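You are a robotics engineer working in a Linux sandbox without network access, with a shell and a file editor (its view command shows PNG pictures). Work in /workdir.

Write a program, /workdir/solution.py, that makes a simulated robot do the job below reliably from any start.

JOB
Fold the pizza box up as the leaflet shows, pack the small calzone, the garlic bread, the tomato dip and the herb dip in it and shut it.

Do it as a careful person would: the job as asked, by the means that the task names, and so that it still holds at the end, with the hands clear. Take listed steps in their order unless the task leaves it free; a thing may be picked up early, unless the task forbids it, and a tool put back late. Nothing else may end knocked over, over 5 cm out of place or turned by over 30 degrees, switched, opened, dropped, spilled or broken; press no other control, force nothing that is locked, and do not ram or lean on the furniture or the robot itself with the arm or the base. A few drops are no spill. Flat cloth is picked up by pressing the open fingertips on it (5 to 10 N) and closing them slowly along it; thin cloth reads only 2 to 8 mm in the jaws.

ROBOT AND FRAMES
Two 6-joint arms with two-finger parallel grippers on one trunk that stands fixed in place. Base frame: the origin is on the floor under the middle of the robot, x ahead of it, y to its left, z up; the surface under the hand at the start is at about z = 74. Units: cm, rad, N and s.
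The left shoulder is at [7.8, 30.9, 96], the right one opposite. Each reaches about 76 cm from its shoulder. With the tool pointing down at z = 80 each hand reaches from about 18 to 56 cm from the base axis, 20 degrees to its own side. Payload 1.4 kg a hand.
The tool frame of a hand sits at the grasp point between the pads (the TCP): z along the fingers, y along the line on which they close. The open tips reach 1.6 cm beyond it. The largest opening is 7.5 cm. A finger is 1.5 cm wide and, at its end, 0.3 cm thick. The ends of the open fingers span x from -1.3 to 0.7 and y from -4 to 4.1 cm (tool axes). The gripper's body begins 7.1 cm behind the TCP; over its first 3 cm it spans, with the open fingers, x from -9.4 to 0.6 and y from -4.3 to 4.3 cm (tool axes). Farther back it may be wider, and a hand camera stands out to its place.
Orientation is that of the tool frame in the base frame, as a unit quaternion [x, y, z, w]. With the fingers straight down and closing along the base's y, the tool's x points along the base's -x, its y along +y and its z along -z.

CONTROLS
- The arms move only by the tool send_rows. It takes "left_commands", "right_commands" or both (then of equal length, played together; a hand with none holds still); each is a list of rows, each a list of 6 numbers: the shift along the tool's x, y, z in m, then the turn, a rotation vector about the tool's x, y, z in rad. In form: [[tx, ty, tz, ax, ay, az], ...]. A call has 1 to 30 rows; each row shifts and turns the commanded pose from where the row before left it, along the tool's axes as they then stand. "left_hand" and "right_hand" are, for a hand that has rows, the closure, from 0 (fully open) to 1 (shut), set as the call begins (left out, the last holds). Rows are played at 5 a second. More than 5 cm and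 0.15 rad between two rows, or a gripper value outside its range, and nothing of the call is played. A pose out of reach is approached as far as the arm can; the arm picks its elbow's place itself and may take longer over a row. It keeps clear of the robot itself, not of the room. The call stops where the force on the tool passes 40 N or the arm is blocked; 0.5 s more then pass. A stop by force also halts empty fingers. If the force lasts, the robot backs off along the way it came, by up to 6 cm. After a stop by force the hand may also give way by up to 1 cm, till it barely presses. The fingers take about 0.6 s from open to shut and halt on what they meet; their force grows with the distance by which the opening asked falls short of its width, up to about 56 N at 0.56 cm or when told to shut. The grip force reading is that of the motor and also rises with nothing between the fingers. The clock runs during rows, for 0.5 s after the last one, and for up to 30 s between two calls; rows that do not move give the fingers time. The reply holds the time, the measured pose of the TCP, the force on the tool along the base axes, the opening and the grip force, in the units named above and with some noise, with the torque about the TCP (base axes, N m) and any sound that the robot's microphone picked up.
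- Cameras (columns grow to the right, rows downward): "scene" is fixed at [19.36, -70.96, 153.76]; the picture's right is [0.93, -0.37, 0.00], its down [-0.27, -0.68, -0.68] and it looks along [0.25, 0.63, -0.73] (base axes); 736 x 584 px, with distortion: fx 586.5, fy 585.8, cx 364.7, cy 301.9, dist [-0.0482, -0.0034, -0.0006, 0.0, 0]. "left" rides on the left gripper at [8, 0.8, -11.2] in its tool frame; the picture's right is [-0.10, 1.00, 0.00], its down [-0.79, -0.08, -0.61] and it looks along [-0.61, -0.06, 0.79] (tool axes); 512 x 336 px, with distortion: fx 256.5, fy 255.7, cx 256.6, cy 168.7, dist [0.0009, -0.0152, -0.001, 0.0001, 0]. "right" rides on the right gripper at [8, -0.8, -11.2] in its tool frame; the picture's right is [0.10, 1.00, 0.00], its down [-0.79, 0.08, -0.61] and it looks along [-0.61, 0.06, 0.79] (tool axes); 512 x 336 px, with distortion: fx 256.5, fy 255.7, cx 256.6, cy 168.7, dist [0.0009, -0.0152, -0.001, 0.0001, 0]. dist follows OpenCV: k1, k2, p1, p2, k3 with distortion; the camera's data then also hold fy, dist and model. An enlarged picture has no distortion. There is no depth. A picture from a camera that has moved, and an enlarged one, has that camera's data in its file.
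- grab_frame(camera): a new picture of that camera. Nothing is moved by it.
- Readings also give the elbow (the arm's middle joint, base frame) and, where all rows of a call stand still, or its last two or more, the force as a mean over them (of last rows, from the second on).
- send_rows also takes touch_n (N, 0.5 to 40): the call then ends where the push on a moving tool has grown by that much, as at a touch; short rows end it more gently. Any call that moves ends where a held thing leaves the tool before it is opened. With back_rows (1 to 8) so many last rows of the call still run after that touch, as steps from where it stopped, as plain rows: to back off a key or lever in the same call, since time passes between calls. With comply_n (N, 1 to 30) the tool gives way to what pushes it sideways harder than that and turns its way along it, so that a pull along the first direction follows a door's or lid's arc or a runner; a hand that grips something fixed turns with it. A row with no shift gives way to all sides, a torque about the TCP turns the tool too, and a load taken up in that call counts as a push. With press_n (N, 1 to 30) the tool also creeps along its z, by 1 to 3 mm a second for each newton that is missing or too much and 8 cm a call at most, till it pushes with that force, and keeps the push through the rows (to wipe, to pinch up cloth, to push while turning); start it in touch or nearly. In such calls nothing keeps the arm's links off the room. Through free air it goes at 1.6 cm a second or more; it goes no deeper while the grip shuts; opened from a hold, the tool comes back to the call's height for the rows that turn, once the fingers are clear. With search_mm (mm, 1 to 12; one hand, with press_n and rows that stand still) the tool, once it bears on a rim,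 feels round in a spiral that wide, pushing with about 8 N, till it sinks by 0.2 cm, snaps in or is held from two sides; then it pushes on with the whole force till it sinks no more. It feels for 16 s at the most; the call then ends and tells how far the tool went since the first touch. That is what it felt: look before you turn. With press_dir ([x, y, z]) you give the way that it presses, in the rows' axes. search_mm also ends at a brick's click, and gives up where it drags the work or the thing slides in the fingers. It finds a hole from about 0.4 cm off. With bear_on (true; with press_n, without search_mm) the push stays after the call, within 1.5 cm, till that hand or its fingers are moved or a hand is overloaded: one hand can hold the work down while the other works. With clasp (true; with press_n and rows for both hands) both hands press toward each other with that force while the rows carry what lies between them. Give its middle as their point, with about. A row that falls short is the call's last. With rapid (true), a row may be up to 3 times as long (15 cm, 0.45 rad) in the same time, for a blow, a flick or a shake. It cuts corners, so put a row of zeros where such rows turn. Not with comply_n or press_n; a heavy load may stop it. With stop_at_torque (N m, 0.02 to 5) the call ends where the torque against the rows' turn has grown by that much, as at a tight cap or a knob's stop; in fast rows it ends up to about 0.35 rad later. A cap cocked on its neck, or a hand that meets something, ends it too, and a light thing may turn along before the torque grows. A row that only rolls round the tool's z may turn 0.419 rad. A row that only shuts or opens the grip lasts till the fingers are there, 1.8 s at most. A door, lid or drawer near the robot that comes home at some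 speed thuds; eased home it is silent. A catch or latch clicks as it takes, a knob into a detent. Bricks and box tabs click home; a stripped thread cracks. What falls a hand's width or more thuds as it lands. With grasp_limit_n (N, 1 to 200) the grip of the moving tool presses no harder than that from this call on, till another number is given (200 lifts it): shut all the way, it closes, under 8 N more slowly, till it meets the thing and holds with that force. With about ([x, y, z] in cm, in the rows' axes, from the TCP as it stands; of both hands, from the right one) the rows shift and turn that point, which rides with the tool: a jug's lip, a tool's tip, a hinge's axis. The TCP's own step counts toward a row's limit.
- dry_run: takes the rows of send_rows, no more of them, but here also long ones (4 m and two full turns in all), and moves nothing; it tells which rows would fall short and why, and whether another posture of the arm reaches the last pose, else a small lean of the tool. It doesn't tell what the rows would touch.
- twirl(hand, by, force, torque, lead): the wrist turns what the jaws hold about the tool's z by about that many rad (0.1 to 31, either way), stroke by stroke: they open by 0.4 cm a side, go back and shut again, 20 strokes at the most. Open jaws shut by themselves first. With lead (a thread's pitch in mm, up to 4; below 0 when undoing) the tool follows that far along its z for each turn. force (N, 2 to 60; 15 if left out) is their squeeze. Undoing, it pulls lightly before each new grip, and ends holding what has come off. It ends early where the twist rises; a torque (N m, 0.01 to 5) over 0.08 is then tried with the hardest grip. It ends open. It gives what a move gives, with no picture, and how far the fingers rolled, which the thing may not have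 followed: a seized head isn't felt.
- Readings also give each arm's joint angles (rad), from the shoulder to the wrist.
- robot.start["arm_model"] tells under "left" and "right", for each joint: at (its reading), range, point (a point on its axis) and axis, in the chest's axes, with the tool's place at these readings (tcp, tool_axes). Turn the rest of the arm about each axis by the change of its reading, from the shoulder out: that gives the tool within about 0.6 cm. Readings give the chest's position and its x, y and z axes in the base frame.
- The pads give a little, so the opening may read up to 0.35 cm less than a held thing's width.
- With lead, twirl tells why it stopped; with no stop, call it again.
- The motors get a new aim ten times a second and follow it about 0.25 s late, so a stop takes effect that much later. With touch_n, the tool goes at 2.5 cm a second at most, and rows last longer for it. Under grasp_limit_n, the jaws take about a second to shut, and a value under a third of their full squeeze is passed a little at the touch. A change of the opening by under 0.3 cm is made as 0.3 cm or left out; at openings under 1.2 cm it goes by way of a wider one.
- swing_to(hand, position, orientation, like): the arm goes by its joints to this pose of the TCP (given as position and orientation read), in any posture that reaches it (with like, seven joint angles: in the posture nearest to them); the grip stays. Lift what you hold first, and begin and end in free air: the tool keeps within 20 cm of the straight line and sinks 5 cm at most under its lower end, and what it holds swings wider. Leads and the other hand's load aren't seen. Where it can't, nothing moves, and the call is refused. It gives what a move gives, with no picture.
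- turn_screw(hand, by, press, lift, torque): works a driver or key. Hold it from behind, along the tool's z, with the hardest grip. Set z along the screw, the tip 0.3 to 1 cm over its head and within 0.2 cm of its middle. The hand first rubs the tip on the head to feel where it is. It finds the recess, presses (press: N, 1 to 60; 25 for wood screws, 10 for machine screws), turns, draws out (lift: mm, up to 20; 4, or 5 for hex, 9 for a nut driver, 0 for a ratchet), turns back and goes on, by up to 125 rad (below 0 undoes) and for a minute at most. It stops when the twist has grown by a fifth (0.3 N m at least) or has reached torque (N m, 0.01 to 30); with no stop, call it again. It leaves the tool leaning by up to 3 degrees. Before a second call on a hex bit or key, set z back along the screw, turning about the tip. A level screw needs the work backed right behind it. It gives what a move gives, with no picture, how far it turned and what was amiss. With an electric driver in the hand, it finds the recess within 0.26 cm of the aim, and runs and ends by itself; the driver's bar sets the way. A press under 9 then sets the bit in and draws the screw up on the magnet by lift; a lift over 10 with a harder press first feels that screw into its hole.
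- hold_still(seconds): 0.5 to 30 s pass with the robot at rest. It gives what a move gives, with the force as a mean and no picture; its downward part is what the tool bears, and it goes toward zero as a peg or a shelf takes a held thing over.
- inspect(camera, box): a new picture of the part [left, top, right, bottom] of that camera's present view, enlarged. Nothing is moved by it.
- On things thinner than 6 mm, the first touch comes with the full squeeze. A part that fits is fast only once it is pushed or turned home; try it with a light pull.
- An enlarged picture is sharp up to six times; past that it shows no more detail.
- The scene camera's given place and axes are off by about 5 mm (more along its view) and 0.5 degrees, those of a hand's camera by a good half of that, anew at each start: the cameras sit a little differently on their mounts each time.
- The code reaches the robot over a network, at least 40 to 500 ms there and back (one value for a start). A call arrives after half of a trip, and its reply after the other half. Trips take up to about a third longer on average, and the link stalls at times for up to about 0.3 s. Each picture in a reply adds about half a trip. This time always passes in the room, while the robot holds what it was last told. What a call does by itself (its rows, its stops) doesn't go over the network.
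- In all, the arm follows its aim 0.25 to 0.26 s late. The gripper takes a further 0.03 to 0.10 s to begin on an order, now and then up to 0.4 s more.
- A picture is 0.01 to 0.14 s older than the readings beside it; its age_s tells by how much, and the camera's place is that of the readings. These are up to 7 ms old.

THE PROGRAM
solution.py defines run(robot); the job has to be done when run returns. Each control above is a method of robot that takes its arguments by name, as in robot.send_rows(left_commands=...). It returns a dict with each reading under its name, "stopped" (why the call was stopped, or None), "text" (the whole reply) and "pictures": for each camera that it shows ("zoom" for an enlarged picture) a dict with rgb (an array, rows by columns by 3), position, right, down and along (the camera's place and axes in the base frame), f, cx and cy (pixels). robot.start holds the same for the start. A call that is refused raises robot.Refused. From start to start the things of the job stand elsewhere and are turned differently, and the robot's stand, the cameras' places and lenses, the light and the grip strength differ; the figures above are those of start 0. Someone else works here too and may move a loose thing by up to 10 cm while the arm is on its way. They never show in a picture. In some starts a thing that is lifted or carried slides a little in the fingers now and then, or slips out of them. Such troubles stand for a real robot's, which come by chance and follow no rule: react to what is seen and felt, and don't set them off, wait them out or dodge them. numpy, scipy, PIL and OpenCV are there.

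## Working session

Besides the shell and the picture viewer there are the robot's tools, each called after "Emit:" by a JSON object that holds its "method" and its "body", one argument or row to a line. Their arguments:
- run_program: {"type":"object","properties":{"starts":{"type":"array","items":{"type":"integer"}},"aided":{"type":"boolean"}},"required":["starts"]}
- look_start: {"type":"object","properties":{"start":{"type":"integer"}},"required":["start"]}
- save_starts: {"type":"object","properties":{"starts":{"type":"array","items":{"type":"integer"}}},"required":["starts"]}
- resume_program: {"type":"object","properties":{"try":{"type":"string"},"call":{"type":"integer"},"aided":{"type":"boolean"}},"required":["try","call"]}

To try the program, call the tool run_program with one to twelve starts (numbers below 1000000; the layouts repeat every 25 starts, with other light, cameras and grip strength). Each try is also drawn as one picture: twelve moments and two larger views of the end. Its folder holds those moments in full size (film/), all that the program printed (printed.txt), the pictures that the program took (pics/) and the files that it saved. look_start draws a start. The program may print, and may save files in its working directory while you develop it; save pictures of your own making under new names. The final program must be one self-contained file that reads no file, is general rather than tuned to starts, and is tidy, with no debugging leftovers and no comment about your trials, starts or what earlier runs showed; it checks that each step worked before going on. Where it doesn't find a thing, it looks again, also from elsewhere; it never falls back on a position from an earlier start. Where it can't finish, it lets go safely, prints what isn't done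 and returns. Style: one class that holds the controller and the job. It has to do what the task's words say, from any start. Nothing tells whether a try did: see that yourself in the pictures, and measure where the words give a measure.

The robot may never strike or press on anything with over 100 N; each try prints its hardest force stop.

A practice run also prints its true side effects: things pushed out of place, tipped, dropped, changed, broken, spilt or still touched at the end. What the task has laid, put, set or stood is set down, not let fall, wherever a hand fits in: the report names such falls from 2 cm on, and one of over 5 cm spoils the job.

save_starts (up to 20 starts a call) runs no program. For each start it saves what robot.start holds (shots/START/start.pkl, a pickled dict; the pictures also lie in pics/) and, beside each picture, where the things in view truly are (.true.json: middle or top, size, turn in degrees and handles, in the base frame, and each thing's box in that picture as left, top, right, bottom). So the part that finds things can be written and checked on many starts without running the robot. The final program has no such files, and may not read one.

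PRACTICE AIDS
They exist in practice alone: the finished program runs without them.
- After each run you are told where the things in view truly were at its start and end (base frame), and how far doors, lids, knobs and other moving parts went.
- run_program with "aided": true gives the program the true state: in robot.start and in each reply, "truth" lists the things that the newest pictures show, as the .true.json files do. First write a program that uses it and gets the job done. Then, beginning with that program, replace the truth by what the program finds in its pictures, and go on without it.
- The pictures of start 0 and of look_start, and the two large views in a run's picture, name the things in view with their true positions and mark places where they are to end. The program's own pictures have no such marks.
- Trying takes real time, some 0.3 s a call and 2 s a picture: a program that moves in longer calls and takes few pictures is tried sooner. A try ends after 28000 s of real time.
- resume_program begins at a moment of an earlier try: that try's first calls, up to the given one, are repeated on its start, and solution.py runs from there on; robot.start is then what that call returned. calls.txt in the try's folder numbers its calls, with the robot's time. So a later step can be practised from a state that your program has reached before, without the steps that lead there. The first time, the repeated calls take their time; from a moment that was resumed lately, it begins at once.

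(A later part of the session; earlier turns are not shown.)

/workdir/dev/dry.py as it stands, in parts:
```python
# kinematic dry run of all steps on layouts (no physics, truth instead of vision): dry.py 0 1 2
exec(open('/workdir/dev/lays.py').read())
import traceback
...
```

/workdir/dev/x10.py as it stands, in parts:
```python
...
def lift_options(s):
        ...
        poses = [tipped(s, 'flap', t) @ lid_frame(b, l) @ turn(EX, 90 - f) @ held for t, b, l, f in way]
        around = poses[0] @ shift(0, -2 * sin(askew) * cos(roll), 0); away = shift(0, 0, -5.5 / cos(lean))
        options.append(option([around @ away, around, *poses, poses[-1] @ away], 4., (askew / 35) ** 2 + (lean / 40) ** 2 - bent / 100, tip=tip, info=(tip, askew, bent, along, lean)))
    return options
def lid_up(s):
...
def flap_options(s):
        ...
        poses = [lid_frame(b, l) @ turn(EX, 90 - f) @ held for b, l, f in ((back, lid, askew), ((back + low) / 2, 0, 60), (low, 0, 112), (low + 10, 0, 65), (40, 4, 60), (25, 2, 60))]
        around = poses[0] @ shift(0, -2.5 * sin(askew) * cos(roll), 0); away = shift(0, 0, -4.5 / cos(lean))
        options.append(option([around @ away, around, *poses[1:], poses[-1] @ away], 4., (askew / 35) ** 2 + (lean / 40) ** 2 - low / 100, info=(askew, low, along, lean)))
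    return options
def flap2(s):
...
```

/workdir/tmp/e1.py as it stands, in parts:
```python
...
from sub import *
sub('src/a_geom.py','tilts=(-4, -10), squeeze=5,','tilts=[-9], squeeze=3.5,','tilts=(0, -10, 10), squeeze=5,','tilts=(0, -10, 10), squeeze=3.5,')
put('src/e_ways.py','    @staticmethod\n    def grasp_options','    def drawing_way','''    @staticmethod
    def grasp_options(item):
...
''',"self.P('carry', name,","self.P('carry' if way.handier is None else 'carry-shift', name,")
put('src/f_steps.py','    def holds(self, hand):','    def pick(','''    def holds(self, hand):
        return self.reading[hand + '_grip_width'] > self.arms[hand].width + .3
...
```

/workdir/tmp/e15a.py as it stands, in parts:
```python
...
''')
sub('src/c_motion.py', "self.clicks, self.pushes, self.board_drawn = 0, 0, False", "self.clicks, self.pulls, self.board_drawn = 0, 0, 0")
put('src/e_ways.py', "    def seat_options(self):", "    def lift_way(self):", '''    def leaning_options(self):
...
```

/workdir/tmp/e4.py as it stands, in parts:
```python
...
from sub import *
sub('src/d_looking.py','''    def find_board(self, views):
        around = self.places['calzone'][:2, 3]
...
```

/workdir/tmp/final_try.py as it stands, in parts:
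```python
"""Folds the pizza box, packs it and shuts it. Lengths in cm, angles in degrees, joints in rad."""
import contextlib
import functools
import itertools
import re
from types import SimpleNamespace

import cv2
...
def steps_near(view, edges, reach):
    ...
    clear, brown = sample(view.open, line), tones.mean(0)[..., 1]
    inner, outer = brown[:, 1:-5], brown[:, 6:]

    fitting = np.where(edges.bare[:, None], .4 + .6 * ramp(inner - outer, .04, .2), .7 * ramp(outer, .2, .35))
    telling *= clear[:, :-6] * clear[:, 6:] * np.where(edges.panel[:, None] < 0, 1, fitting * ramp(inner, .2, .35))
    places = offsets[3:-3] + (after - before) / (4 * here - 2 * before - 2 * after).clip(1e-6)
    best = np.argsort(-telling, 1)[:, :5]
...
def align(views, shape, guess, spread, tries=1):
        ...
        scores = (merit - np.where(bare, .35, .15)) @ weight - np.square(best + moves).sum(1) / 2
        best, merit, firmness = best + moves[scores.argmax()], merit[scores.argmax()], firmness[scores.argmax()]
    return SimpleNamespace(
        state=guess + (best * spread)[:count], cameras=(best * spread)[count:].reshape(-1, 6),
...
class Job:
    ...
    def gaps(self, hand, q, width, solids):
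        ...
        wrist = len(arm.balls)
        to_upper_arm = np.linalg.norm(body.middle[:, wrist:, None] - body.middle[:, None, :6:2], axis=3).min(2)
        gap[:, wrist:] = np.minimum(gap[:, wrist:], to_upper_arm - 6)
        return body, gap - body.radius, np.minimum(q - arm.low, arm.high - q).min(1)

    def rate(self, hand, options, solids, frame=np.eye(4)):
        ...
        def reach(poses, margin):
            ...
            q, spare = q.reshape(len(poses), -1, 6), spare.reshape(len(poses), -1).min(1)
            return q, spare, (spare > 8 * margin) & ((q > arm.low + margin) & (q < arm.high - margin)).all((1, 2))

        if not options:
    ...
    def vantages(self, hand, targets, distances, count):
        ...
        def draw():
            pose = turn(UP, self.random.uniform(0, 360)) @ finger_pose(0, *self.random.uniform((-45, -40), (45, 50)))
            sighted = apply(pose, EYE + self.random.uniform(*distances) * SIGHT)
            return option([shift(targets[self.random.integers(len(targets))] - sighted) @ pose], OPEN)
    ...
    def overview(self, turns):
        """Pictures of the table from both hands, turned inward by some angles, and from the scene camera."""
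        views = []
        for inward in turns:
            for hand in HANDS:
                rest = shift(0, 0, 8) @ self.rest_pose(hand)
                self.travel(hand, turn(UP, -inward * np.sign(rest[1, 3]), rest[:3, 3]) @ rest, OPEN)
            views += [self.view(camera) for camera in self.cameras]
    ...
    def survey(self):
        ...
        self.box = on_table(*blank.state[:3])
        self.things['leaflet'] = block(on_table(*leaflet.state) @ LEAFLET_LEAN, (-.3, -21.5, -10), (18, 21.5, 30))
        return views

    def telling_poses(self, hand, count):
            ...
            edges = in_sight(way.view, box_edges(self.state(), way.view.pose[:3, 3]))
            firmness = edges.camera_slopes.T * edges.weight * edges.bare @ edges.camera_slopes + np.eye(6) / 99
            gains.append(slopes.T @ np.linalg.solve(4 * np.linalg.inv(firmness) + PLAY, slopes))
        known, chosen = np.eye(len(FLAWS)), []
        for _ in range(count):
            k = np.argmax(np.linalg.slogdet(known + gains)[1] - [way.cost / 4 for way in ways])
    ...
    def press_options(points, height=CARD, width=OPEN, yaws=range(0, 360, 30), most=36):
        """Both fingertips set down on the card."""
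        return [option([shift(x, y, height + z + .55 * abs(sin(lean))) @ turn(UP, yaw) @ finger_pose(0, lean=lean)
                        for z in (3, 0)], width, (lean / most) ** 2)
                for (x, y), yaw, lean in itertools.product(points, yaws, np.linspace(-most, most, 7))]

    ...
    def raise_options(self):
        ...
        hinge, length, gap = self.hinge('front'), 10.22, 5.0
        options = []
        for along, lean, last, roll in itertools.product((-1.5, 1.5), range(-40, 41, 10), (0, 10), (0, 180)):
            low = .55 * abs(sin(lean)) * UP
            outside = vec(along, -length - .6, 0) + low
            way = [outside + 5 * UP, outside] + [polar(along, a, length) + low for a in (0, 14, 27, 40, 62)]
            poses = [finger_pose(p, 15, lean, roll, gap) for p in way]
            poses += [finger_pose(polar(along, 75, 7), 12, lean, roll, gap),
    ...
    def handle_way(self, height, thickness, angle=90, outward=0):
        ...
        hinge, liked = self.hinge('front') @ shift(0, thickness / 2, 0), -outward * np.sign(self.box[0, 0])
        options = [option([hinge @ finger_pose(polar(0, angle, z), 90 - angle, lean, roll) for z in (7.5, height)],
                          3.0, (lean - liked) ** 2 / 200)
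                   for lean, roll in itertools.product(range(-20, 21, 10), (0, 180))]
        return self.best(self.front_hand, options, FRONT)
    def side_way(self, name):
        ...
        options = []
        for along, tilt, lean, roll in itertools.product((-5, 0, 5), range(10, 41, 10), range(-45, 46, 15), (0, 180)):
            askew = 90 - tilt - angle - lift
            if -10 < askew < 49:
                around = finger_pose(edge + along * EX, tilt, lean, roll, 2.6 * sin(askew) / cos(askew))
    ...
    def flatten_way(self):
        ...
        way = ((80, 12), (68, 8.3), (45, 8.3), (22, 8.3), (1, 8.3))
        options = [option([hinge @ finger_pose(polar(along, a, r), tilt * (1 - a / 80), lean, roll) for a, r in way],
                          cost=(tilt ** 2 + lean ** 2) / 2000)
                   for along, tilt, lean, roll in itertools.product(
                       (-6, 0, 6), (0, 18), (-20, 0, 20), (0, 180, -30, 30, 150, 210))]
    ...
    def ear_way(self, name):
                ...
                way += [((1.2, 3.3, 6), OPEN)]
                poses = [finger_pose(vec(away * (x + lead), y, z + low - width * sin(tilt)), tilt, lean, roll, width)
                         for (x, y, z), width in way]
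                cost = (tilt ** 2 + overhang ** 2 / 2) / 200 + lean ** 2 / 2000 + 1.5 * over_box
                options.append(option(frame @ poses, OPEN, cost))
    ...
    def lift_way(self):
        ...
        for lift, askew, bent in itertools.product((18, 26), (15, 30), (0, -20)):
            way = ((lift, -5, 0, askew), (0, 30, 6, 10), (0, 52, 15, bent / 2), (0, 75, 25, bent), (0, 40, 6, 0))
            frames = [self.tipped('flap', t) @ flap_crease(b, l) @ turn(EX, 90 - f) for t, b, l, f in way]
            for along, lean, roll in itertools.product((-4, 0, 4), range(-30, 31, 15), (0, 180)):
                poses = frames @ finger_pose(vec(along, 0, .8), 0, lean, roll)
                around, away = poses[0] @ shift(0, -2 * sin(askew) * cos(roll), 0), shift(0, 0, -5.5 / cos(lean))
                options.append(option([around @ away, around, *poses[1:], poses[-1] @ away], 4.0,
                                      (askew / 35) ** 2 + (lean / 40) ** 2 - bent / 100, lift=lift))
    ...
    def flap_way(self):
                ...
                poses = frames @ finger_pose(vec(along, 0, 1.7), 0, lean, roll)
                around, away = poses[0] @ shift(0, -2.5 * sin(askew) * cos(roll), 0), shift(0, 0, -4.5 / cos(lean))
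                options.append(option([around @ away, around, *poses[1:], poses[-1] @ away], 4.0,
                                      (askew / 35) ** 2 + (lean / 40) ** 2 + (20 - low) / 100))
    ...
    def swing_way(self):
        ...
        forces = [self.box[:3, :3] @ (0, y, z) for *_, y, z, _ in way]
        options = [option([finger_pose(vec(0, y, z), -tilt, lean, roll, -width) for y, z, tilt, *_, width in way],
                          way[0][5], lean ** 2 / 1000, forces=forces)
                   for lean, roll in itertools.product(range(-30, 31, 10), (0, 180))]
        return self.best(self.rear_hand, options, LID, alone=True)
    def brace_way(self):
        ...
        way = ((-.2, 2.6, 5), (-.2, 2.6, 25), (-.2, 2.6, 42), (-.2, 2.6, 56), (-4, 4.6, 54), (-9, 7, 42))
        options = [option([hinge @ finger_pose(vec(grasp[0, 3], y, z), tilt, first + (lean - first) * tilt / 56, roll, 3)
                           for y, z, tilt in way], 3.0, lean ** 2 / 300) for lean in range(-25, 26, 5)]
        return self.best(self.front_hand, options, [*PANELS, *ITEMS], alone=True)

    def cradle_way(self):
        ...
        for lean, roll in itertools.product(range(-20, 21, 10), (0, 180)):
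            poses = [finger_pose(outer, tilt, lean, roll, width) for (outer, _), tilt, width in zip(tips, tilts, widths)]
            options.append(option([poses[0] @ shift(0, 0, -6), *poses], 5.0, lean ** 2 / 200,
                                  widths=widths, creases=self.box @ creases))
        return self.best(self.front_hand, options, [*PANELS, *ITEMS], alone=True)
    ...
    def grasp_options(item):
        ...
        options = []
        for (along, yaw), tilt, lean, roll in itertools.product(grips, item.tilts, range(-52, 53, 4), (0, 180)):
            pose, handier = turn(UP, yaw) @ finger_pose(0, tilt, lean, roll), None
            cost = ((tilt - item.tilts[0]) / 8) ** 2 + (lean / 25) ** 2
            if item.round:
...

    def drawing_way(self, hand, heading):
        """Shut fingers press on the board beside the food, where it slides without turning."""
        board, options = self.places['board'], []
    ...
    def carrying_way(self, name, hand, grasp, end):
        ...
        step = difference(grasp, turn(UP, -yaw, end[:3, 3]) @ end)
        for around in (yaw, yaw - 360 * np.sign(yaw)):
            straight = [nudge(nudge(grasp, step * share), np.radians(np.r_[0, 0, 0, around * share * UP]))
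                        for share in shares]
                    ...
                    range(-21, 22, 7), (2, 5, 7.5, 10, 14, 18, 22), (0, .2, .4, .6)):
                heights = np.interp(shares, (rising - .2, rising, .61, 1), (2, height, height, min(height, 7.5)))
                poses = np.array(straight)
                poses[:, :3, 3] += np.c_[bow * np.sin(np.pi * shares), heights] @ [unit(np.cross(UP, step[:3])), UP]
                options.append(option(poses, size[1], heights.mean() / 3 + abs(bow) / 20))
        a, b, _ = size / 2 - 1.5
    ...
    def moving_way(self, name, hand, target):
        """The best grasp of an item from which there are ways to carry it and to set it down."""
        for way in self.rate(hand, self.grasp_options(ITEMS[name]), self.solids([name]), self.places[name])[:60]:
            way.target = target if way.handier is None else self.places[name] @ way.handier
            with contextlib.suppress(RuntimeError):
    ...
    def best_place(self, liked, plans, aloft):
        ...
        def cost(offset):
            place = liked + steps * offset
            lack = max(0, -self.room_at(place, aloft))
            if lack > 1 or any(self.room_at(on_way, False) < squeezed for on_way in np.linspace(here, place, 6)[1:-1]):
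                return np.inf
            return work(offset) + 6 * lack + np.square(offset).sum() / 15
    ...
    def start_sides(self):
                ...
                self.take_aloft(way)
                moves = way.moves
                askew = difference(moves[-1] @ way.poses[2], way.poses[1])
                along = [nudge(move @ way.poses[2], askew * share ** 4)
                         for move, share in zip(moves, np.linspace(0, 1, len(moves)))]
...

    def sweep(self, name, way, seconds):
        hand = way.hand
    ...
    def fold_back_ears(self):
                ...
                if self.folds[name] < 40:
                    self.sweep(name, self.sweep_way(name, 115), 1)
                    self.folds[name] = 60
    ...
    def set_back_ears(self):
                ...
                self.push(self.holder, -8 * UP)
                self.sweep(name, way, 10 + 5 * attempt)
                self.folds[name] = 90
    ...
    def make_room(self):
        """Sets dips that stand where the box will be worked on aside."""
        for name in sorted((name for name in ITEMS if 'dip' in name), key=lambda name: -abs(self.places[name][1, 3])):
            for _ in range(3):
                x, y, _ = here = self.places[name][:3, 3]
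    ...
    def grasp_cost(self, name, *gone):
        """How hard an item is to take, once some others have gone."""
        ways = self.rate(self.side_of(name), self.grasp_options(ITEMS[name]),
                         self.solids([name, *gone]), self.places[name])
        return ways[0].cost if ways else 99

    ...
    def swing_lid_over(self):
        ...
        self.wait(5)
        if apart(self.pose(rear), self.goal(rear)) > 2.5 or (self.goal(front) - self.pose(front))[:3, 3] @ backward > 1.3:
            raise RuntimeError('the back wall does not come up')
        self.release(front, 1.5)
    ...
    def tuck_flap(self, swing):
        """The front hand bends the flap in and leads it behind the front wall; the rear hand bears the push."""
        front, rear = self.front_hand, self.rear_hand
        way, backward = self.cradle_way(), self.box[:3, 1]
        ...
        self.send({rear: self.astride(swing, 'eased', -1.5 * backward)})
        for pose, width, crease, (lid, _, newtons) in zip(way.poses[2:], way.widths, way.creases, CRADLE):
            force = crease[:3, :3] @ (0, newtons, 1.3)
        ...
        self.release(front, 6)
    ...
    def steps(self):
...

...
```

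```bash
cd /workdir && cat > tmp/tidy1.py <<'EOF'
import sys; sys.path.insert(0,'/workdir/dev')
from sub import sub
sub('src/a_geom.py',
'''"""Folds the pizza box, packs it and shuts it. Lengths in cm, angles in degrees, joints in rad."""''',
'''"""Folds the pizza box, packs it and shuts it.

The arms are first calibrated on pictures of the flat blank. The hand at the blank's front wall is
then the front hand, the one at its lid the rear hand; the near side is the one toward the robot.
Each step is planned from where the cameras show the box, and checked by fitting a jointed model
of it to new pictures. Lengths are in cm, angles in degrees, joints in rad and forces in N.
"""''')
sub('src/b_vision.py',
'''    inner, outer = brown[:, 1:-5], brown[:, 6:]

    fitting = np.where(edges.bare[:, None], .4 + .6 * ramp(inner - outer, .04, .2), .7 * ramp(outer, .2, .35))
    telling *= clear[:, :-6] * clear[:, 6:] * np.where(edges.panel[:, None] < 0, 1, fitting * ramp(inner, .2, .35))
''','''    inner, outer = brown[:, 1:-5], brown[:, 6:]
    fitting = np.where(edges.bare[:, None], .4 + .6 * ramp(inner - outer, .04, .2), .7 * ramp(outer, .2, .35))
    fitting = np.where(edges.panel[:, None] < 0, 1, fitting * ramp(inner, .2, .35))
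    telling *= clear[:, :-6] * clear[:, 6:] * fitting
''',
'''        best, merit, firmness = best + moves[scores.argmax()], merit[scores.argmax()], firmness[scores.argmax()]
''','''        won = scores.argmax()
        best, merit, firmness = best + moves[won], merit[won], firmness[won]
''')
sub('src/c_motion.py',
'''        to_upper_arm = np.linalg.norm(body.middle[:, wrist:, None] - body.middle[:, None, :6:2], axis=3).min(2)
        gap[:, wrist:] = np.minimum(gap[:, wrist:], to_upper_arm - 6)
''','''        to_upper_arm = np.linalg.norm(body.middle[:, wrist:, None] - body.middle[:, None, :6:2], axis=3)
        gap[:, wrist:] = np.minimum(gap[:, wrist:], to_upper_arm.min(2) - 6)
''',
'''            return q, spare, (spare > 8 * margin) & ((q > arm.low + margin) & (q < arm.high - margin)).all((1, 2))
''','''            in_range = ((q > arm.low + margin) & (q < arm.high - margin)).all((1, 2))
            return q, spare, (spare > 8 * margin) & in_range
''')
sub('src/d_looking.py',
'''            pose = turn(UP, self.random.uniform(0, 360)) @ finger_pose(0, *self.random.uniform((-45, -40), (45, 50)))
''','''            yaw, tilt, lean = self.random.uniform((0, -45, -40), (360, 45, 50))
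            pose = turn(UP, yaw) @ finger_pose(0, tilt, lean)
''',
'''        self.things['leaflet'] = block(on_table(*leaflet.state) @ LEAFLET_LEAN, (-.3, -21.5, -10), (18, 21.5, 30))
''','''        stand = on_table(*leaflet.state) @ LEAFLET_LEAN
        self.things['leaflet'] = block(stand, (-.3, -21.5, -10), (18, 21.5, 30))
''',
'''            firmness = edges.camera_slopes.T * edges.weight * edges.bare @ edges.camera_slopes + np.eye(6) / 99
            gains.append(slopes.T @ np.linalg.solve(4 * np.linalg.inv(firmness) + PLAY, slopes))
''','''            firmness = edges.camera_slopes.T * edges.weight * edges.bare @ edges.camera_slopes
            variance = 4 * np.linalg.inv(firmness + np.eye(6) / 99) + PLAY
            gains.append(slopes.T @ np.linalg.solve(variance, slopes))
''',
'''        views = []
        for searches, enough in ((1, .56), (15, .5), (80, .4)):
            with contextlib.suppress(RuntimeError):
                ways = self.vantages(hand, [self.corners(names or ['base']).mean(0)], (22 + len(views), 34 + len(views)), 25)
''','''        views, middle = [], self.corners(names or ['base']).mean(0)
        for searches, enough in ((1, .56), (15, .5), (80, .4)):
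            with contextlib.suppress(RuntimeError):
                ways = self.vantages(hand, [middle], (22 + len(views), 34 + len(views)), 25)
''')
sub('src/e_ways.py',
'''        return [option([shift(x, y, height + z + .55 * abs(sin(lean))) @ turn(UP, yaw) @ finger_pose(0, lean=lean)
                        for z in (3, 0)], width, (lean / most) ** 2)
''','''        return [option([shift(x, y, height + z + .55 * abs(sin(lean))) @ turn(UP, yaw)
                        @ finger_pose(0, lean=lean) for z in (3, 0)], width, (lean / most) ** 2)
''',
'''        options = [option([hinge @ finger_pose(polar(0, angle, z), 90 - angle, lean, roll) for z in (7.5, height)],
                          3.0, (lean - liked) ** 2 / 200)
''','''        options = [option([hinge @ finger_pose(polar(0, angle, z), 90 - angle, lean, roll)
                           for z in (7.5, height)], 3.0, (lean - liked) ** 2 / 200)
''',
'''        for along, tilt, lean, roll in itertools.product((-5, 0, 5), range(10, 41, 10), range(-45, 46, 15), (0, 180)):
''','''        for along, tilt, lean, roll in itertools.product(
                (-5, 0, 5), range(10, 41, 10), range(-45, 46, 15), (0, 180)):
''',
'''        options = [option([hinge @ finger_pose(polar(along, a, r), tilt * (1 - a / 80), lean, roll) for a, r in way],
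                          cost=(tilt ** 2 + lean ** 2) / 2000)
''','''        options = [option([hinge @ finger_pose(polar(along, a, r), tilt * (1 - a / 80), lean, roll)
                           for a, r in way], cost=(tilt ** 2 + lean ** 2) / 2000)
''',
'''                poses = [finger_pose(vec(away * (x + lead), y, z + low - width * sin(tilt)), tilt, lean, roll, width)
                         for (x, y, z), width in way]
''','''                poses = [finger_pose(vec(away * (x + lead), y, z + low - width * sin(tilt)),
                                     tilt, lean, roll, width) for (x, y, z), width in way]
''',
'''            way = ((lift, -5, 0, askew), (0, 30, 6, 10), (0, 52, 15, bent / 2), (0, 75, 25, bent), (0, 40, 6, 0))
''','''            way = ((lift, -5, 0, askew), (0, 30, 6, 10), (0, 52, 15, bent / 2), (0, 75, 25, bent),
                   (0, 40, 6, 0))
''',
'''                around, away = poses[0] @ shift(0, -2 * sin(askew) * cos(roll), 0), shift(0, 0, -5.5 / cos(lean))
''','''                around = poses[0] @ shift(0, -2 * sin(askew) * cos(roll), 0)
                away = shift(0, 0, -5.5 / cos(lean))
''',
'''                around, away = poses[0] @ shift(0, -2.5 * sin(askew) * cos(roll), 0), shift(0, 0, -4.5 / cos(lean))
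''','''                around = poses[0] @ shift(0, -2.5 * sin(askew) * cos(roll), 0)
                away = shift(0, 0, -4.5 / cos(lean))
''',
'''        options = [option([finger_pose(vec(0, y, z), -tilt, lean, roll, -width) for y, z, tilt, *_, width in way],
                          way[0][5], lean ** 2 / 1000, forces=forces)
''','''        options = [option([finger_pose(vec(0, y, z), -tilt, lean, roll, -width)
                           for y, z, tilt, *_, width in way], way[0][5], lean ** 2 / 1000, forces=forces)
''',
'''        options = [option([hinge @ finger_pose(vec(grasp[0, 3], y, z), tilt, first + (lean - first) * tilt / 56, roll, 3)
                           for y, z, tilt in way], 3.0, lean ** 2 / 300) for lean in range(-25, 26, 5)]
''','''        options = []
        for lean in range(-25, 26, 5):
            poses = [finger_pose(vec(grasp[0, 3], y, z), tilt, first + (lean - first) * tilt / 56, roll, 3)
                     for y, z, tilt in way]
            options.append(option(hinge @ poses, 3.0, lean ** 2 / 300))
''',
'''            poses = [finger_pose(outer, tilt, lean, roll, width) for (outer, _), tilt, width in zip(tips, tilts, widths)]
''','''            poses = [finger_pose(outer, tilt, lean, roll, width)
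                     for (outer, _), tilt, width in zip(tips, tilts, widths)]
''',
'''        for (along, yaw), tilt, lean, roll in itertools.product(grips, item.tilts, range(-52, 53, 4), (0, 180)):
''','''        for (along, yaw), tilt, lean, roll in itertools.product(
                grips, item.tilts, range(-52, 53, 4), (0, 180)):
''',
'''                heights = np.interp(shares, (rising - .2, rising, .61, 1), (2, height, height, min(height, 7.5)))
                poses = np.array(straight)
                poses[:, :3, 3] += np.c_[bow * np.sin(np.pi * shares), heights] @ [unit(np.cross(UP, step[:3])), UP]
''','''                profile = (2, height, height, min(height, 7.5))
                heights, poses = np.interp(shares, (rising - .2, rising, .61, 1), profile), np.array(straight)
                poses[:, :3, 3] += np.c_[bow * np.sin(np.pi * shares), heights] @ [aside, UP]
''',
'''        for around in (yaw, yaw - 360 * np.sign(yaw)):
''','''        aside = unit(np.cross(UP, step[:3]))
        for around in (yaw, yaw - 360 * np.sign(yaw)):
''',
'''        for way in self.rate(hand, self.grasp_options(ITEMS[name]), self.solids([name]), self.places[name])[:60]:
''','''        for way in self.grasps(name, hand)[:60]:
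''',
'''    def drawing_way(self, hand, heading):
''','''    def grasps(self, name, hand, gone=()):
        """The rated grasps of an item, once some others have gone."""
        return self.rate(hand, self.grasp_options(ITEMS[name]), self.solids([name, *gone]), self.places[name])

    def drawing_way(self, hand, heading):
''')
sub('src/f_steps.py',
'''            lack = max(0, -self.room_at(place, aloft))
            if lack > 1 or any(self.room_at(on_way, False) < squeezed for on_way in np.linspace(here, place, 6)[1:-1]):
''','''            lack, passed = max(0, -self.room_at(place, aloft)), np.linspace(here, place, 6)[1:-1]
            if lack > 1 or any(self.room_at(on_way, False) < squeezed for on_way in passed):
''',
'''            moves = way.moves
            down = [nudge(way.poses[1], difference(*way.poses[1:3]) * share) for share in np.linspace(0, 1, len(moves))]
''','''            moves, step = way.moves, difference(*way.poses[1:3])
            down = [nudge(way.poses[1], step * share) for share in np.linspace(0, 1, len(moves))]
''',
'''        for name in sorted((name for name in ITEMS if 'dip' in name), key=lambda name: -abs(self.places[name][1, 3])):
''','''        dips = [name for name, item in ITEMS.items() if item.round]
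        for name in sorted(dips, key=lambda name: -abs(self.places[name][1, 3])):
''',
'''        """How hard an item is to take, once some others have gone."""
        ways = self.rate(self.side_of(name), self.grasp_options(ITEMS[name]),
                         self.solids([name, *gone]), self.places[name])
''','''        ways = self.grasps(name, self.side_of(name), gone)
''',
'''        if apart(self.pose(rear), self.goal(rear)) > 2.5 or (self.goal(front) - self.pose(front))[:3, 3] @ backward > 1.3:
''','''        pushed_along = (self.goal(front) - self.pose(front))[:3, 3] @ backward
        if apart(self.pose(rear), self.goal(rear)) > 2.5 or pushed_along > 1.3:
''',
'''        """The front hand bends the flap in and leads it behind the front wall; the rear hand bears the push."""
''','''        """The front hand bends the flap and leads it behind the front wall; the rear hand bears the push."""
''',
'''        self.send({front: self.course(front, way.poses[-1], 2 * backward - 2 * UP), rear: self.astride(swing, 'home')})
''','''        self.send({front: self.course(front, way.poses[-1], 2 * backward - 2 * UP),
                   rear: self.astride(swing, 'home')})
''',
'''(lid, _, newtons) in zip(way.poses[2:]''','''(*_, newtons) in zip(way.poses[2:]''',
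'''pic=lid > 80''','''pic=newtons == 3.5''',
'''            moves = [functools.partial(self.release, hand, min(OPEN, self.reading[hand + '_grip_width'] + 3.5)),
                     functools.partial(self.back_off, hand, 6), functools.partial(self.lift_off, hand),
                     functools.partial(self.rest, hand)]
''','''            wider = min(OPEN, self.reading[hand + '_grip_width'] + 3.5)
            moves = [functools.partial(self.release, hand, wider), functools.partial(self.back_off, hand, 6),
                     functools.partial(self.lift_off, hand), functools.partial(self.rest, hand)]
''',
'''('raise the sides and fold the front ears in', self.raise_sides,''','''('fold the sides and front ears', self.raise_sides,''',
'''        print('Not done: %s.' % ', '.join(step[0] for step in steps) if steps else 'The box is packed and shut.')
''','''        if steps:
            print('Not done: %s.' % ', '.join(what for what, _, _ in steps))
        else:
            print('The box is packed and shut.')
''',
'''    def sweep(self, name, way, seconds):''','''    def sweep(self, way, seconds):''',
'''self.sweep(name, self.sweep_way(name, 115), 1)''','''self.sweep(self.sweep_way(name, 115), 1)''',
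'''self.sweep(name, way, 10 + 5 * attempt)''','''self.sweep(way, 10 + 5 * attempt)''')
EOF
python3 tmp/tidy1.py && python3 dev/final.py tmp/final_try.py && grep -n -B3 -A2 "^# -----" tmp/final_try.py | grep -v "^--$" | head -60; tail -8 tmp/final_try.py; cat dev/dry.py | head -40
```

```text
2533 lines; over 110: 0 over 120: []
24-EX, EY, UP = np.eye(3)
25-
26-
27:# ---------------------------------------------------------------- poses (4 x 4 matrices)
28-
29-def vec(*values):
94-    return shift(step[:3]) @ spin(step[3:], pose[:3, 3]) @ pose
95-
96-
97:# ---------------------------------------------------------------- the arms
98-
99-JOINTS = [0, 1, 3, 4, 5, 6]  # the third of the seven readings is no joint
296-    range(-30, 31, 15), range(-30, 31, 15), range(0, 360, 30))]
297-
298-
299:# ---------------------------------------------------------------- the box
300-
301-CARD = .27
391-    return panel_poses(np.eye(4), {'back': back, 'lid': lid})['lid'] @ PANELS['flap'].hinge
392-
393-
394:# ---------------------------------------------------------------- what goes into it
395-
396-def oval(length, width, start=0, end=360):
421-    seen_at=1, yaws=range(0, 180, 3), likeness=lambda red, yellow: ramp(red + yellow, .2, .42))
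422-
423-
424:# ---------------------------------------------------------------- pictures
425-
426-GREY = np.float32([0, .08, .04])  # the table's tones, to which each camera's colours are set
733-                for angle in (*state[chosen], *range(-5, 120, 20))]
734-        fit = max(fits, key=lambda fit: fit.score)
735-    return fit
736:# ---------------------------------------------------------------- the controller and the job
737-
738-ROBOT_BODY = [block(np.eye(4), (-10, -46, 83), (18.2, 46, 89.5)),
        if steps:
            print('Not done: %s.' % ', '.join(what for what, _, _ in steps))
        else:
            print('The box is packed and shut.')


def run(robot):
    Job(robot).run()
# kinematic dry run of all steps on layouts (no physics, truth instead of vision): dry.py 0 1 2
exec(open('/workdir/dev/lays.py').read())
import traceback
EDGE=[25,18,17,17,21,21,19,25,30,22,25,25,30,25,21,29,29,27,19,31,25,25,23,30,24]
EDGE[22]=30.5;EDGE[23]=25;EDGE[24]=24
LEAF=[(63.5,-8,2),(63.5,-17,13),(60.4,2,1),(61.5,-5,-4),(65,-1.5,-5),(61,4.6,3),(61,-15,8),(69,-17,13),(65.6,6.6,-10),(71.4,-6,-8),(66.7,10.5,-11),(70,2,0),(71.5,-5,5),(68.6,6,-4),(60.4,13,9),(75.7,17,9),(76.5,4.6,1),(67,-10,-8),(64.7,-15.6,1),(70.5,-15,2),(62.3,-9.7,4),(68.8,10.5,-12),(72,-9,-7),(64.3,-5,-13),(61.3,6,-1)]
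poses=json.load(open('/workdir/dev/poses.json'))
class Dry(Job):
    def P(s,*a):
        if a[0]=='place': s.out.append('%.0f,%.0f,%.0f:%s'%(*a[1],a[2][5:]))
        if a[0] in('brace',) or a[0][:4]=='hold': s.out.append(' '.join(str(np.round(x,1)) if not isinstance(x,str) else x for x in a))
        if a[0][:5]=='carry': s.out.append('%s[%s]z%.0f'%(a[1][:2]+a[0][5:],a[2],a[3].max()))
    def note(s,*a,**k): pass
    def call(s,*a,**k): return {'stopped':None,'text':''}
    def send(s,aims,**k):
        for h in aims:
            q=np.zeros(7);q[JOINTS]=s.arms[h].goal;s.reading[h+'_joint angles']=q
            s.reading[h+'_grip_width']=max(4.5 if s.item else .9,s.arms[h].width);s.reading[h+'_finger_force']=5
    def look(s,hand,*names): s.rest(hand)
    def seat_tabs(s): s.clicks=2;Job.seat_tabs(s)
    def view(s,*a): pass
    def find_board(s,*a): pass
    def draw_board(s,h,d,l):
        Job.draw_board(s,h,d,l);s.out.append('DRAW')
        for n in ['board']+s.on_board(): s.set_place(n,shift(d*l*.9)@s.places[n])
    def spot(s,name,v): return s.places[name]
    def locate(s,name,hand): s.vantages(hand,[s.places[name][:3,3]],(24,34),30)
    def move_item(s,*a):
        s.item=True;r=Job.move_item(s,*a);s.item=False;return r
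    def calibrate(s):
        i=s.i;b=poses[str(i)];s.box=on_table(b[0],b[1],np.degrees(b[2]));s.table_edge=EDGE[i];s.item=False
        s.bare_table=GRID[...,1]>-62
        s.things['leaflet']=block(on_table(*LEAF[i])@LEAFLET_LEAN,(-.3,-21.5,-10),(18,21.5,30))
        s.rear_hand,s.front_hand=s.near,s.far=HANDS if s.box[1,1]>0 else HANDS[::-1]
    def find_things(s):
        T=truth(s.i);T['calzone']=T['small calzone'];T.setdefault('tomato dip',dict(centre=[60,-35],yaw=0))
        for n in ITEMS: s.set_place(n,shift(0,0,'dip' not in n)@on_table(*T[n]['centre'][:2],T[n]['yaw']))
        s.set_place('board',on_table(*(s.places['calzone']+s.places['garlic bread'])[:2,3]/2,T['calzone']['yaw']))
def make(i):
    s=Dry(SimpleNamespace(start=pickle.load(open(f"/workdir/shots/{i}/start.pkl","rb"))));s.i=i;s.out=[];return s
```

```bash
cd /workdir && export OMP_NUM_THREADS=1 && printf '\n\n' | cat - src/c_motion.py > tmp/c.py && mv tmp/c.py src/c_motion.py && python3 dev/final.py && (time timeout 500 python3 dev/dry.py 19) 2>&1 | cut -c1-600 | tail -8
rm -rf tmp/src_081; cp -r src tmp/src_081; cp solution.py tmp/final_081.py
```

```text
2535 lines; over 110: 0 over 120: []
19 hold 1.4 42,-9,14:2.5+0.0 44,-9,6:2.4+0.0 40,-9,6:3.3+0.0 42,-3,17:1.6+0.0 42,-3,17:2.1+0.0 hold 1.2 hold 1.2 hold 0.2 39,-5,4:5.3+0.0 hold 1.3 42,-0,16:1.0+0.0 42,-3,16:0.7+0.0 43,-14,15:1.5+0.0 43,-17,19:0.0+0.0 44,-20,17:0.8+0.0 40,-12,5:0.4+0.0 40,-12,5:0.7+0.0 ga[1.3 8.7 7.7]z20 ca[5.9 8.1 4.5]z10 to[0.0 2.5 2.3]z10 he[0.0 3.0 2.3]z11 brace 0.1 [-0.2  0.9  1.7  0.8  0.6 -0.3] 31s

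real	0m31.414s
user	0m30.729s
sys	0m0.476s
```

Emit:
{"method": "run_program", "body": {
  "starts": [119,120,121,122,123,124,125,126,127,128,129,130]
}}

```text
start 119: the program ran to its end; ended at 1916 s after 1340 calls; force stops 0; side effects: none; picture: runs/081_start119/film.png
truly, at the start (base frame, cm): pizza box middle [50.5, -18.0, 74.1], turned 6.0 degrees; small calzone middle [55.3, 47.6, 76.5], turned -83.0 degrees; pizza box inside top [50.4, -17.9, 74.3], turned 6.0 degrees; garlic bread middle [56.8, 34.4, 76.2], turned -83.0 degrees; tomato dip middle [41.4, -53.7, 75.5], turned -66.0 degrees; herb dip middle [51.1, -47.0, 75.5], turned -86.0 degrees; pizza box left side middle [38.4, -19.2, 74.1], turned to 0.0 degrees (shut 90.0, open 0.0); pizza box left front ear middle [39.6, -31.9, 74.1], turned to -0.0 degrees (shut 90.0, open 0.0); serving board middle [55.9, 41.6, 74.5], turned -173.0 degrees; pizza box left back ear middle [37.2, -6.7, 74.1], turned to 0.0 degrees (shut 90.0, open 0.0); pizza box front wall middle [51.7, -30.6, 74.1], turned to -0.0 degrees (shut 90.0, open 0.0); pizza box wall top middle [51.9, -33.4, 74.1], turned to -0.0 degrees (shut 90.0, open 0.0); pizza box inner wall middle [52.2, -36.1, 74.1], turned to 0.0 degrees (shut 90.0, open 0.0); pizza box back wall middle [49.2, -5.5, 74.1], turned to -0.0 degrees (shut 90.0, open 0.0); pizza box lid flap middle [47.0, 18.2, 74.1], turned to 0.0 degrees (shut 90.0, open 0.0); pizza box left lid wing middle [37.0, 5.8, 74.1], turned to 0.0 degrees (shut 90.0, open 0.0)
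truly, at the end (base frame, cm): pizza box middle [39.6, -12.3, 74.1], turned 9.0 degrees; pizza box wall top middle [41.2, -22.0, 79.1], turned to 87.5 degrees (shut 90.0, open 0.0); pizza box front wall middle [41.2, -22.3, 76.6], turned to 89.4 degrees (shut 90.0, open 0.0); pizza box inner wall middle [41.1, -21.6, 76.7], turned to 91.7 degrees (shut 90.0, open 0.0); pizza box left side middle [30.1, -13.8, 76.6], turned to 89.6 degrees (shut 90.0, open 0.0); pizza box left lid wing middle [30.4, -13.3, 76.8], turned to 88.4 degrees (shut 90.0, open 0.0); pizza box lid middle [39.5, -11.6, 78.7], turned to 94.0 degrees (shut 90.0, open 0.0); serving board middle [55.9, 41.6, 74.5], turned -173.0 degrees; pizza box right lid wing middle [48.7, -10.5, 76.8], turned to 88.4 degrees (shut 90.0, open 0.0); pizza box left back ear middle [31.3, -3.7, 76.6], turned to 90.6 degrees (shut 90.0, open 0.0); pizza box right side middle [49.2, -10.8, 76.6], turned to 89.6 degrees (shut 90.0, open 0.0); pizza box back wall middle [38.1, -2.2, 76.6], turned to 87.9 degrees (shut 90.0, open 0.0)
truly, parts that move: pizza box left side turns from 90 (shut) to 0 (open) degrees: 0 at the start, 0 to 142.6 on the way, 89.6 at the end; pizza box left front ear turns from 90 (shut) to 0 (open) degrees: -0 at the start, -31.9 to 141.1 on the way, 89.6 at the end; pizza box left back ear turns from 90 (shut) to 0 (open) degrees: 0 at the start, -14.1 to 162.1 on the way, 90.6 at the end; pizza box front wall turns from 90 (shut) to 0 (open) degrees: -0 at the start, -0 to 93 on the way, 89.4 at the end; pizza box wall top turns from 90 (shut) to 0 (open) degrees: -0 at the start, -1.7 to 98.4 on the way, 87.5 at the end; pizza box inner wall turns from 90 (shut) to 0 (open) degrees: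 0 at the start, -1.5 to 108.2 on the way, 91.7 at the end; pizza box back wall turns from 90 (shut) to 0 (open) degrees: -0 at the start, -3.1 to 90.7 on the way, 87.9 at the end; pizza box lid flap turns from 90 (shut) to 0 (open) degrees: 0 at the start, -20.4 to 116.4 on the way, 85.8 at the end
The box is packed and shut.

start 120: the program ran to its end; ended at 1608 s after 1306 calls; force stops 0; side effects: none; picture: runs/081_start120/film.png
truly, at the start (base frame, cm): pizza box middle [48.6, -20.6, 74.1], turned 8.0 degrees; small calzone middle [39.4, 33.0, 76.5], turned 18.0 degrees; pizza box inside top [48.6, -20.4, 74.3], turned 8.0 degrees; garlic bread middle [52.0, 36.9, 76.2], turned 18.0 degrees; tomato dip middle [37.7, -55.9, 75.5], turned -65.0 degrees; herb dip middle [31.4, -40.0, 75.5], turned 156.0 degrees; serving board middle [45.1, 34.7, 74.5], turned -72.0 degrees; pizza box left side middle [36.6, -22.3, 74.1], turned to 0.0 degrees (shut 90.0, open 0.0); pizza box left front ear middle [38.4, -34.9, 74.1], turned to -0.0 degrees (shut 90.0, open 0.0); pizza box front wall middle [50.3, -33.1, 74.1], turned to -0.0 degrees (shut 90.0, open 0.0); pizza box wall top middle [50.7, -35.9, 74.1], turned to -0.0 degrees (shut 90.0, open 0.0); pizza box left back ear middle [34.9, -9.8, 74.1], turned to 0.0 degrees (shut 90.0, open 0.0); pizza box inner wall middle [51.1, -38.6, 74.1], turned to 0.0 degrees (shut 90.0, open 0.0); pizza box back wall middle [46.9, -8.1, 74.1], turned to -0.0 degrees (shut 90.0, open 0.0); pizza box lid flap middle [43.6, 15.4, 74.1], turned to 0.0 degrees (shut 90.0, open 0.0); pizza box right side middle [60.6, -18.9, 74.1], turned to 0.0 degrees (shut 90.0, open 0.0)
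truly, at the end (base frame, cm): pizza box middle [38.7, -19.1, 74.1], turned -2.0 degrees; pizza box wall top middle [38.3, -28.9, 79.1], turned to 86.1 degrees (shut 90.0, open 0.0); pizza box left front ear middle [31.5, -28.7, 76.6], turned to 89.6 degrees (shut 90.0, open 0.0); pizza box front wall middle [38.3, -29.3, 76.6], turned to 89.4 degrees (shut 90.0, open 0.0); pizza box inner wall middle [38.3, -28.6, 76.7], turned to 93.0 degrees (shut 90.0, open 0.0); pizza box lid flap middle [38.3, -28.1, 76.4], turned to 85.3 degrees (shut 90.0, open 0.0); pizza box left side middle [29.0, -18.7, 76.6], turned to 89.6 degrees (shut 90.0, open 0.0); serving board middle [45.2, 35.0, 74.5], turned -73.0 degrees; pizza box left lid wing middle [29.4, -18.3, 76.8], turned to 88.3 degrees (shut 90.0, open 0.0); pizza box lid middle [38.7, -18.4, 78.7], turned to 94.4 degrees (shut 90.0, open 0.0); pizza box right lid wing middle [47.9, -19.0, 76.8], turned to 88.8 degrees (shut 90.0, open 0.0); pizza box right side middle [48.3, -19.5, 76.6], turned to 89.6 degrees (shut 90.0, open 0.0); pizza box left back ear middle [32.1, -9.0, 76.6], turned to 89.4 degrees (shut 90.0, open 0.0); pizza box back wall middle [39.1, -8.8, 76.6], turned to 87.5 degrees (shut 90.0, open 0.0); pizza box right back ear middle [45.9, -9.5, 76.6], turned to 89.7 degrees (shut 90.0, open 0.0)
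truly, parts that move: pizza box left side turns from 90 (shut) to 0 (open) degrees: 0 at the start, 0 to 143.3 on the way, 89.6 at the end; pizza box left front ear turns from 90 (shut) to 0 (open) degrees: -0 at the start, -33.1 to 160.2 on the way, 89.6 at the end; pizza box front wall turns from 90 (shut) to 0 (open) degrees: -0 at the start, -0 to 93.1 on the way, 89.4 at the end; pizza box wall top turns from 90 (shut) to 0 (open) degrees: -0 at the start, -1.8 to 98.3 on the way, 86.1 at the end; pizza box left back ear turns from 90 (shut) to 0 (open) degrees: 0 at the start, -16.8 to 147.1 on the way, 89.4 at the end; pizza box inner wall turns from 90 (shut) to 0 (open) degrees: 0 at the start, -1.7 to 109.4 on the way, 93 at the end; pizza box back wall turns from 90 (shut) to 0 (open) degrees: -0 at the start, -4 to 90.6 on the way, 87.5 at the end; pizza box lid flap turns from 90 (shut) to 0 (open) degrees: 0 at the start, -20 to 112.6 on the way, 85.3 at the end
The box is packed and shut.

start 121: the program ran to its end; ended at 1879 s after 1421 calls; force stops 0; side effects: none; picture: runs/081_start121/film.png
truly, at the start (base frame, cm): pizza box middle [39.2, 6.5, 74.1], turned 5.0 degrees; small calzone middle [74.6, 44.2, 76.5], turned -169.0 degrees; pizza box inside top [39.2, 6.6, 74.3], turned 5.0 degrees; garlic bread middle [61.6, 41.8, 76.2], turned -169.0 degrees; tomato dip middle [32.3, -22.7, 75.5], turned -67.0 degrees; herb dip middle [45.4, -30.6, 75.5], turned 39.0 degrees; pizza box lid flap middle [36.0, 42.7, 74.1], turned to 0.0 degrees (shut 90.0, open 0.0); pizza box left front ear middle [28.3, -7.3, 74.1], turned to -0.0 degrees (shut 90.0, open 0.0); pizza box front wall middle [40.4, -6.1, 74.1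], turned to -0.0 degrees (shut 90.0, open 0.0); pizza box wall top middle [40.6, -8.9, 74.1], turned to -0.0 degrees (shut 90.0, open 0.0); pizza box inner wall middle [40.8, -11.6, 74.1], turned to 0.0 degrees (shut 90.0, open 0.0); pizza box left side middle [27.2, 5.4, 74.1], turned to 0.0 degrees (shut 90.0, open 0.0); pizza box left lid wing middle [25.9, 30.4, 74.1], turned to 0.0 degrees (shut 90.0, open 0.0); pizza box lid middle [37.1, 31.1, 74.1], turned to 0.0 degrees (shut 90.0, open 0.0); pizza box right front ear middle [52.4, -5.2, 74.1], turned to -0.0 degrees (shut 90.0, open 0.0); pizza box right lid wing middle [48.1, 32.4, 74.1], turned to 0.0 degrees (shut 90.0, open 0.0)
truly, at the end (base frame, cm): pizza box middle [40.7, -10.3, 74.1], turned 6.0 degrees; pizza box left front ear middle [35.1, -20.8, 76.6], turned to 89.6 degrees (shut 90.0, open 0.0); pizza box wall top middle [41.8, -20.1, 79.1], turned to 88.3 degrees (shut 90.0, open 0.0); pizza box front wall middle [41.8, -20.4, 76.6], turned to 89.4 degrees (shut 90.0, open 0.0); pizza box inner wall middle [41.7, -19.7, 76.7], turned to 90.9 degrees (shut 90.0, open 0.0); pizza box left side middle [31.1, -11.4, 76.6], turned to 89.6 degrees (shut 90.0, open 0.0); pizza box left lid wing middle [31.4, -10.9, 76.8], turned to 88.1 degrees (shut 90.0, open 0.0); pizza box lid middle [40.6, -9.6, 78.7], turned to 94.4 degrees (shut 90.0, open 0.0); pizza box right side middle [50.3, -9.2, 76.6], turned to 89.6 degrees (shut 90.0, open 0.0); pizza box left back ear middle [32.7, -1.3, 76.6], turned to 89.4 degrees (shut 90.0, open 0.0); pizza box back wall middle [39.5, -0.1, 76.6], turned to 87.5 degrees (shut 90.0, open 0.0); serving board middle [65.2, 42.5, 74.5], turned 102.0 degrees
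truly, parts that move: pizza box lid flap turns from 90 (shut) to 0 (open) degrees: 0 at the start, -21.2 to 113.5 on the way, 85.3 at the end; pizza box left front ear turns from 90 (shut) to 0 (open) degrees: -0 at the start, -27.5 to 135.2 on the way, 89.6 at the end; pizza box front wall turns from 90 (shut) to 0 (open) degrees: -0 at the start, -0 to 93.1 on the way, 89.4 at the end; pizza box wall top turns from 90 (shut) to 0 (open) degrees: -0 at the start, -1.3 to 98.4 on the way, 88.3 at the end; pizza box inner wall turns from 90 (shut) to 0 (open) degrees: 0 at the start, -1.4 to 108.9 on the way, 90.9 at the end; pizza box left side turns from 90 (shut) to 0 (open) degrees: 0 at the start, 0 to 144 on the way, 89.6 at the end; pizza box left lid wing turns from 90 (shut) to 0 (open) degrees: 0 at the start, -0.3 to 148.1 on the way, 88.1 at the end; pizza box lid turns from 90 (shut) to 0 (open) degrees: 0 at the start, -1.4 to 94.4 on the way, 94.4 at the end
The box is packed and shut.

start 122: the program ran to its end; ended at 2227 s after 1395 calls; force stops 0; side effects: none; picture: runs/081_start122/film.png
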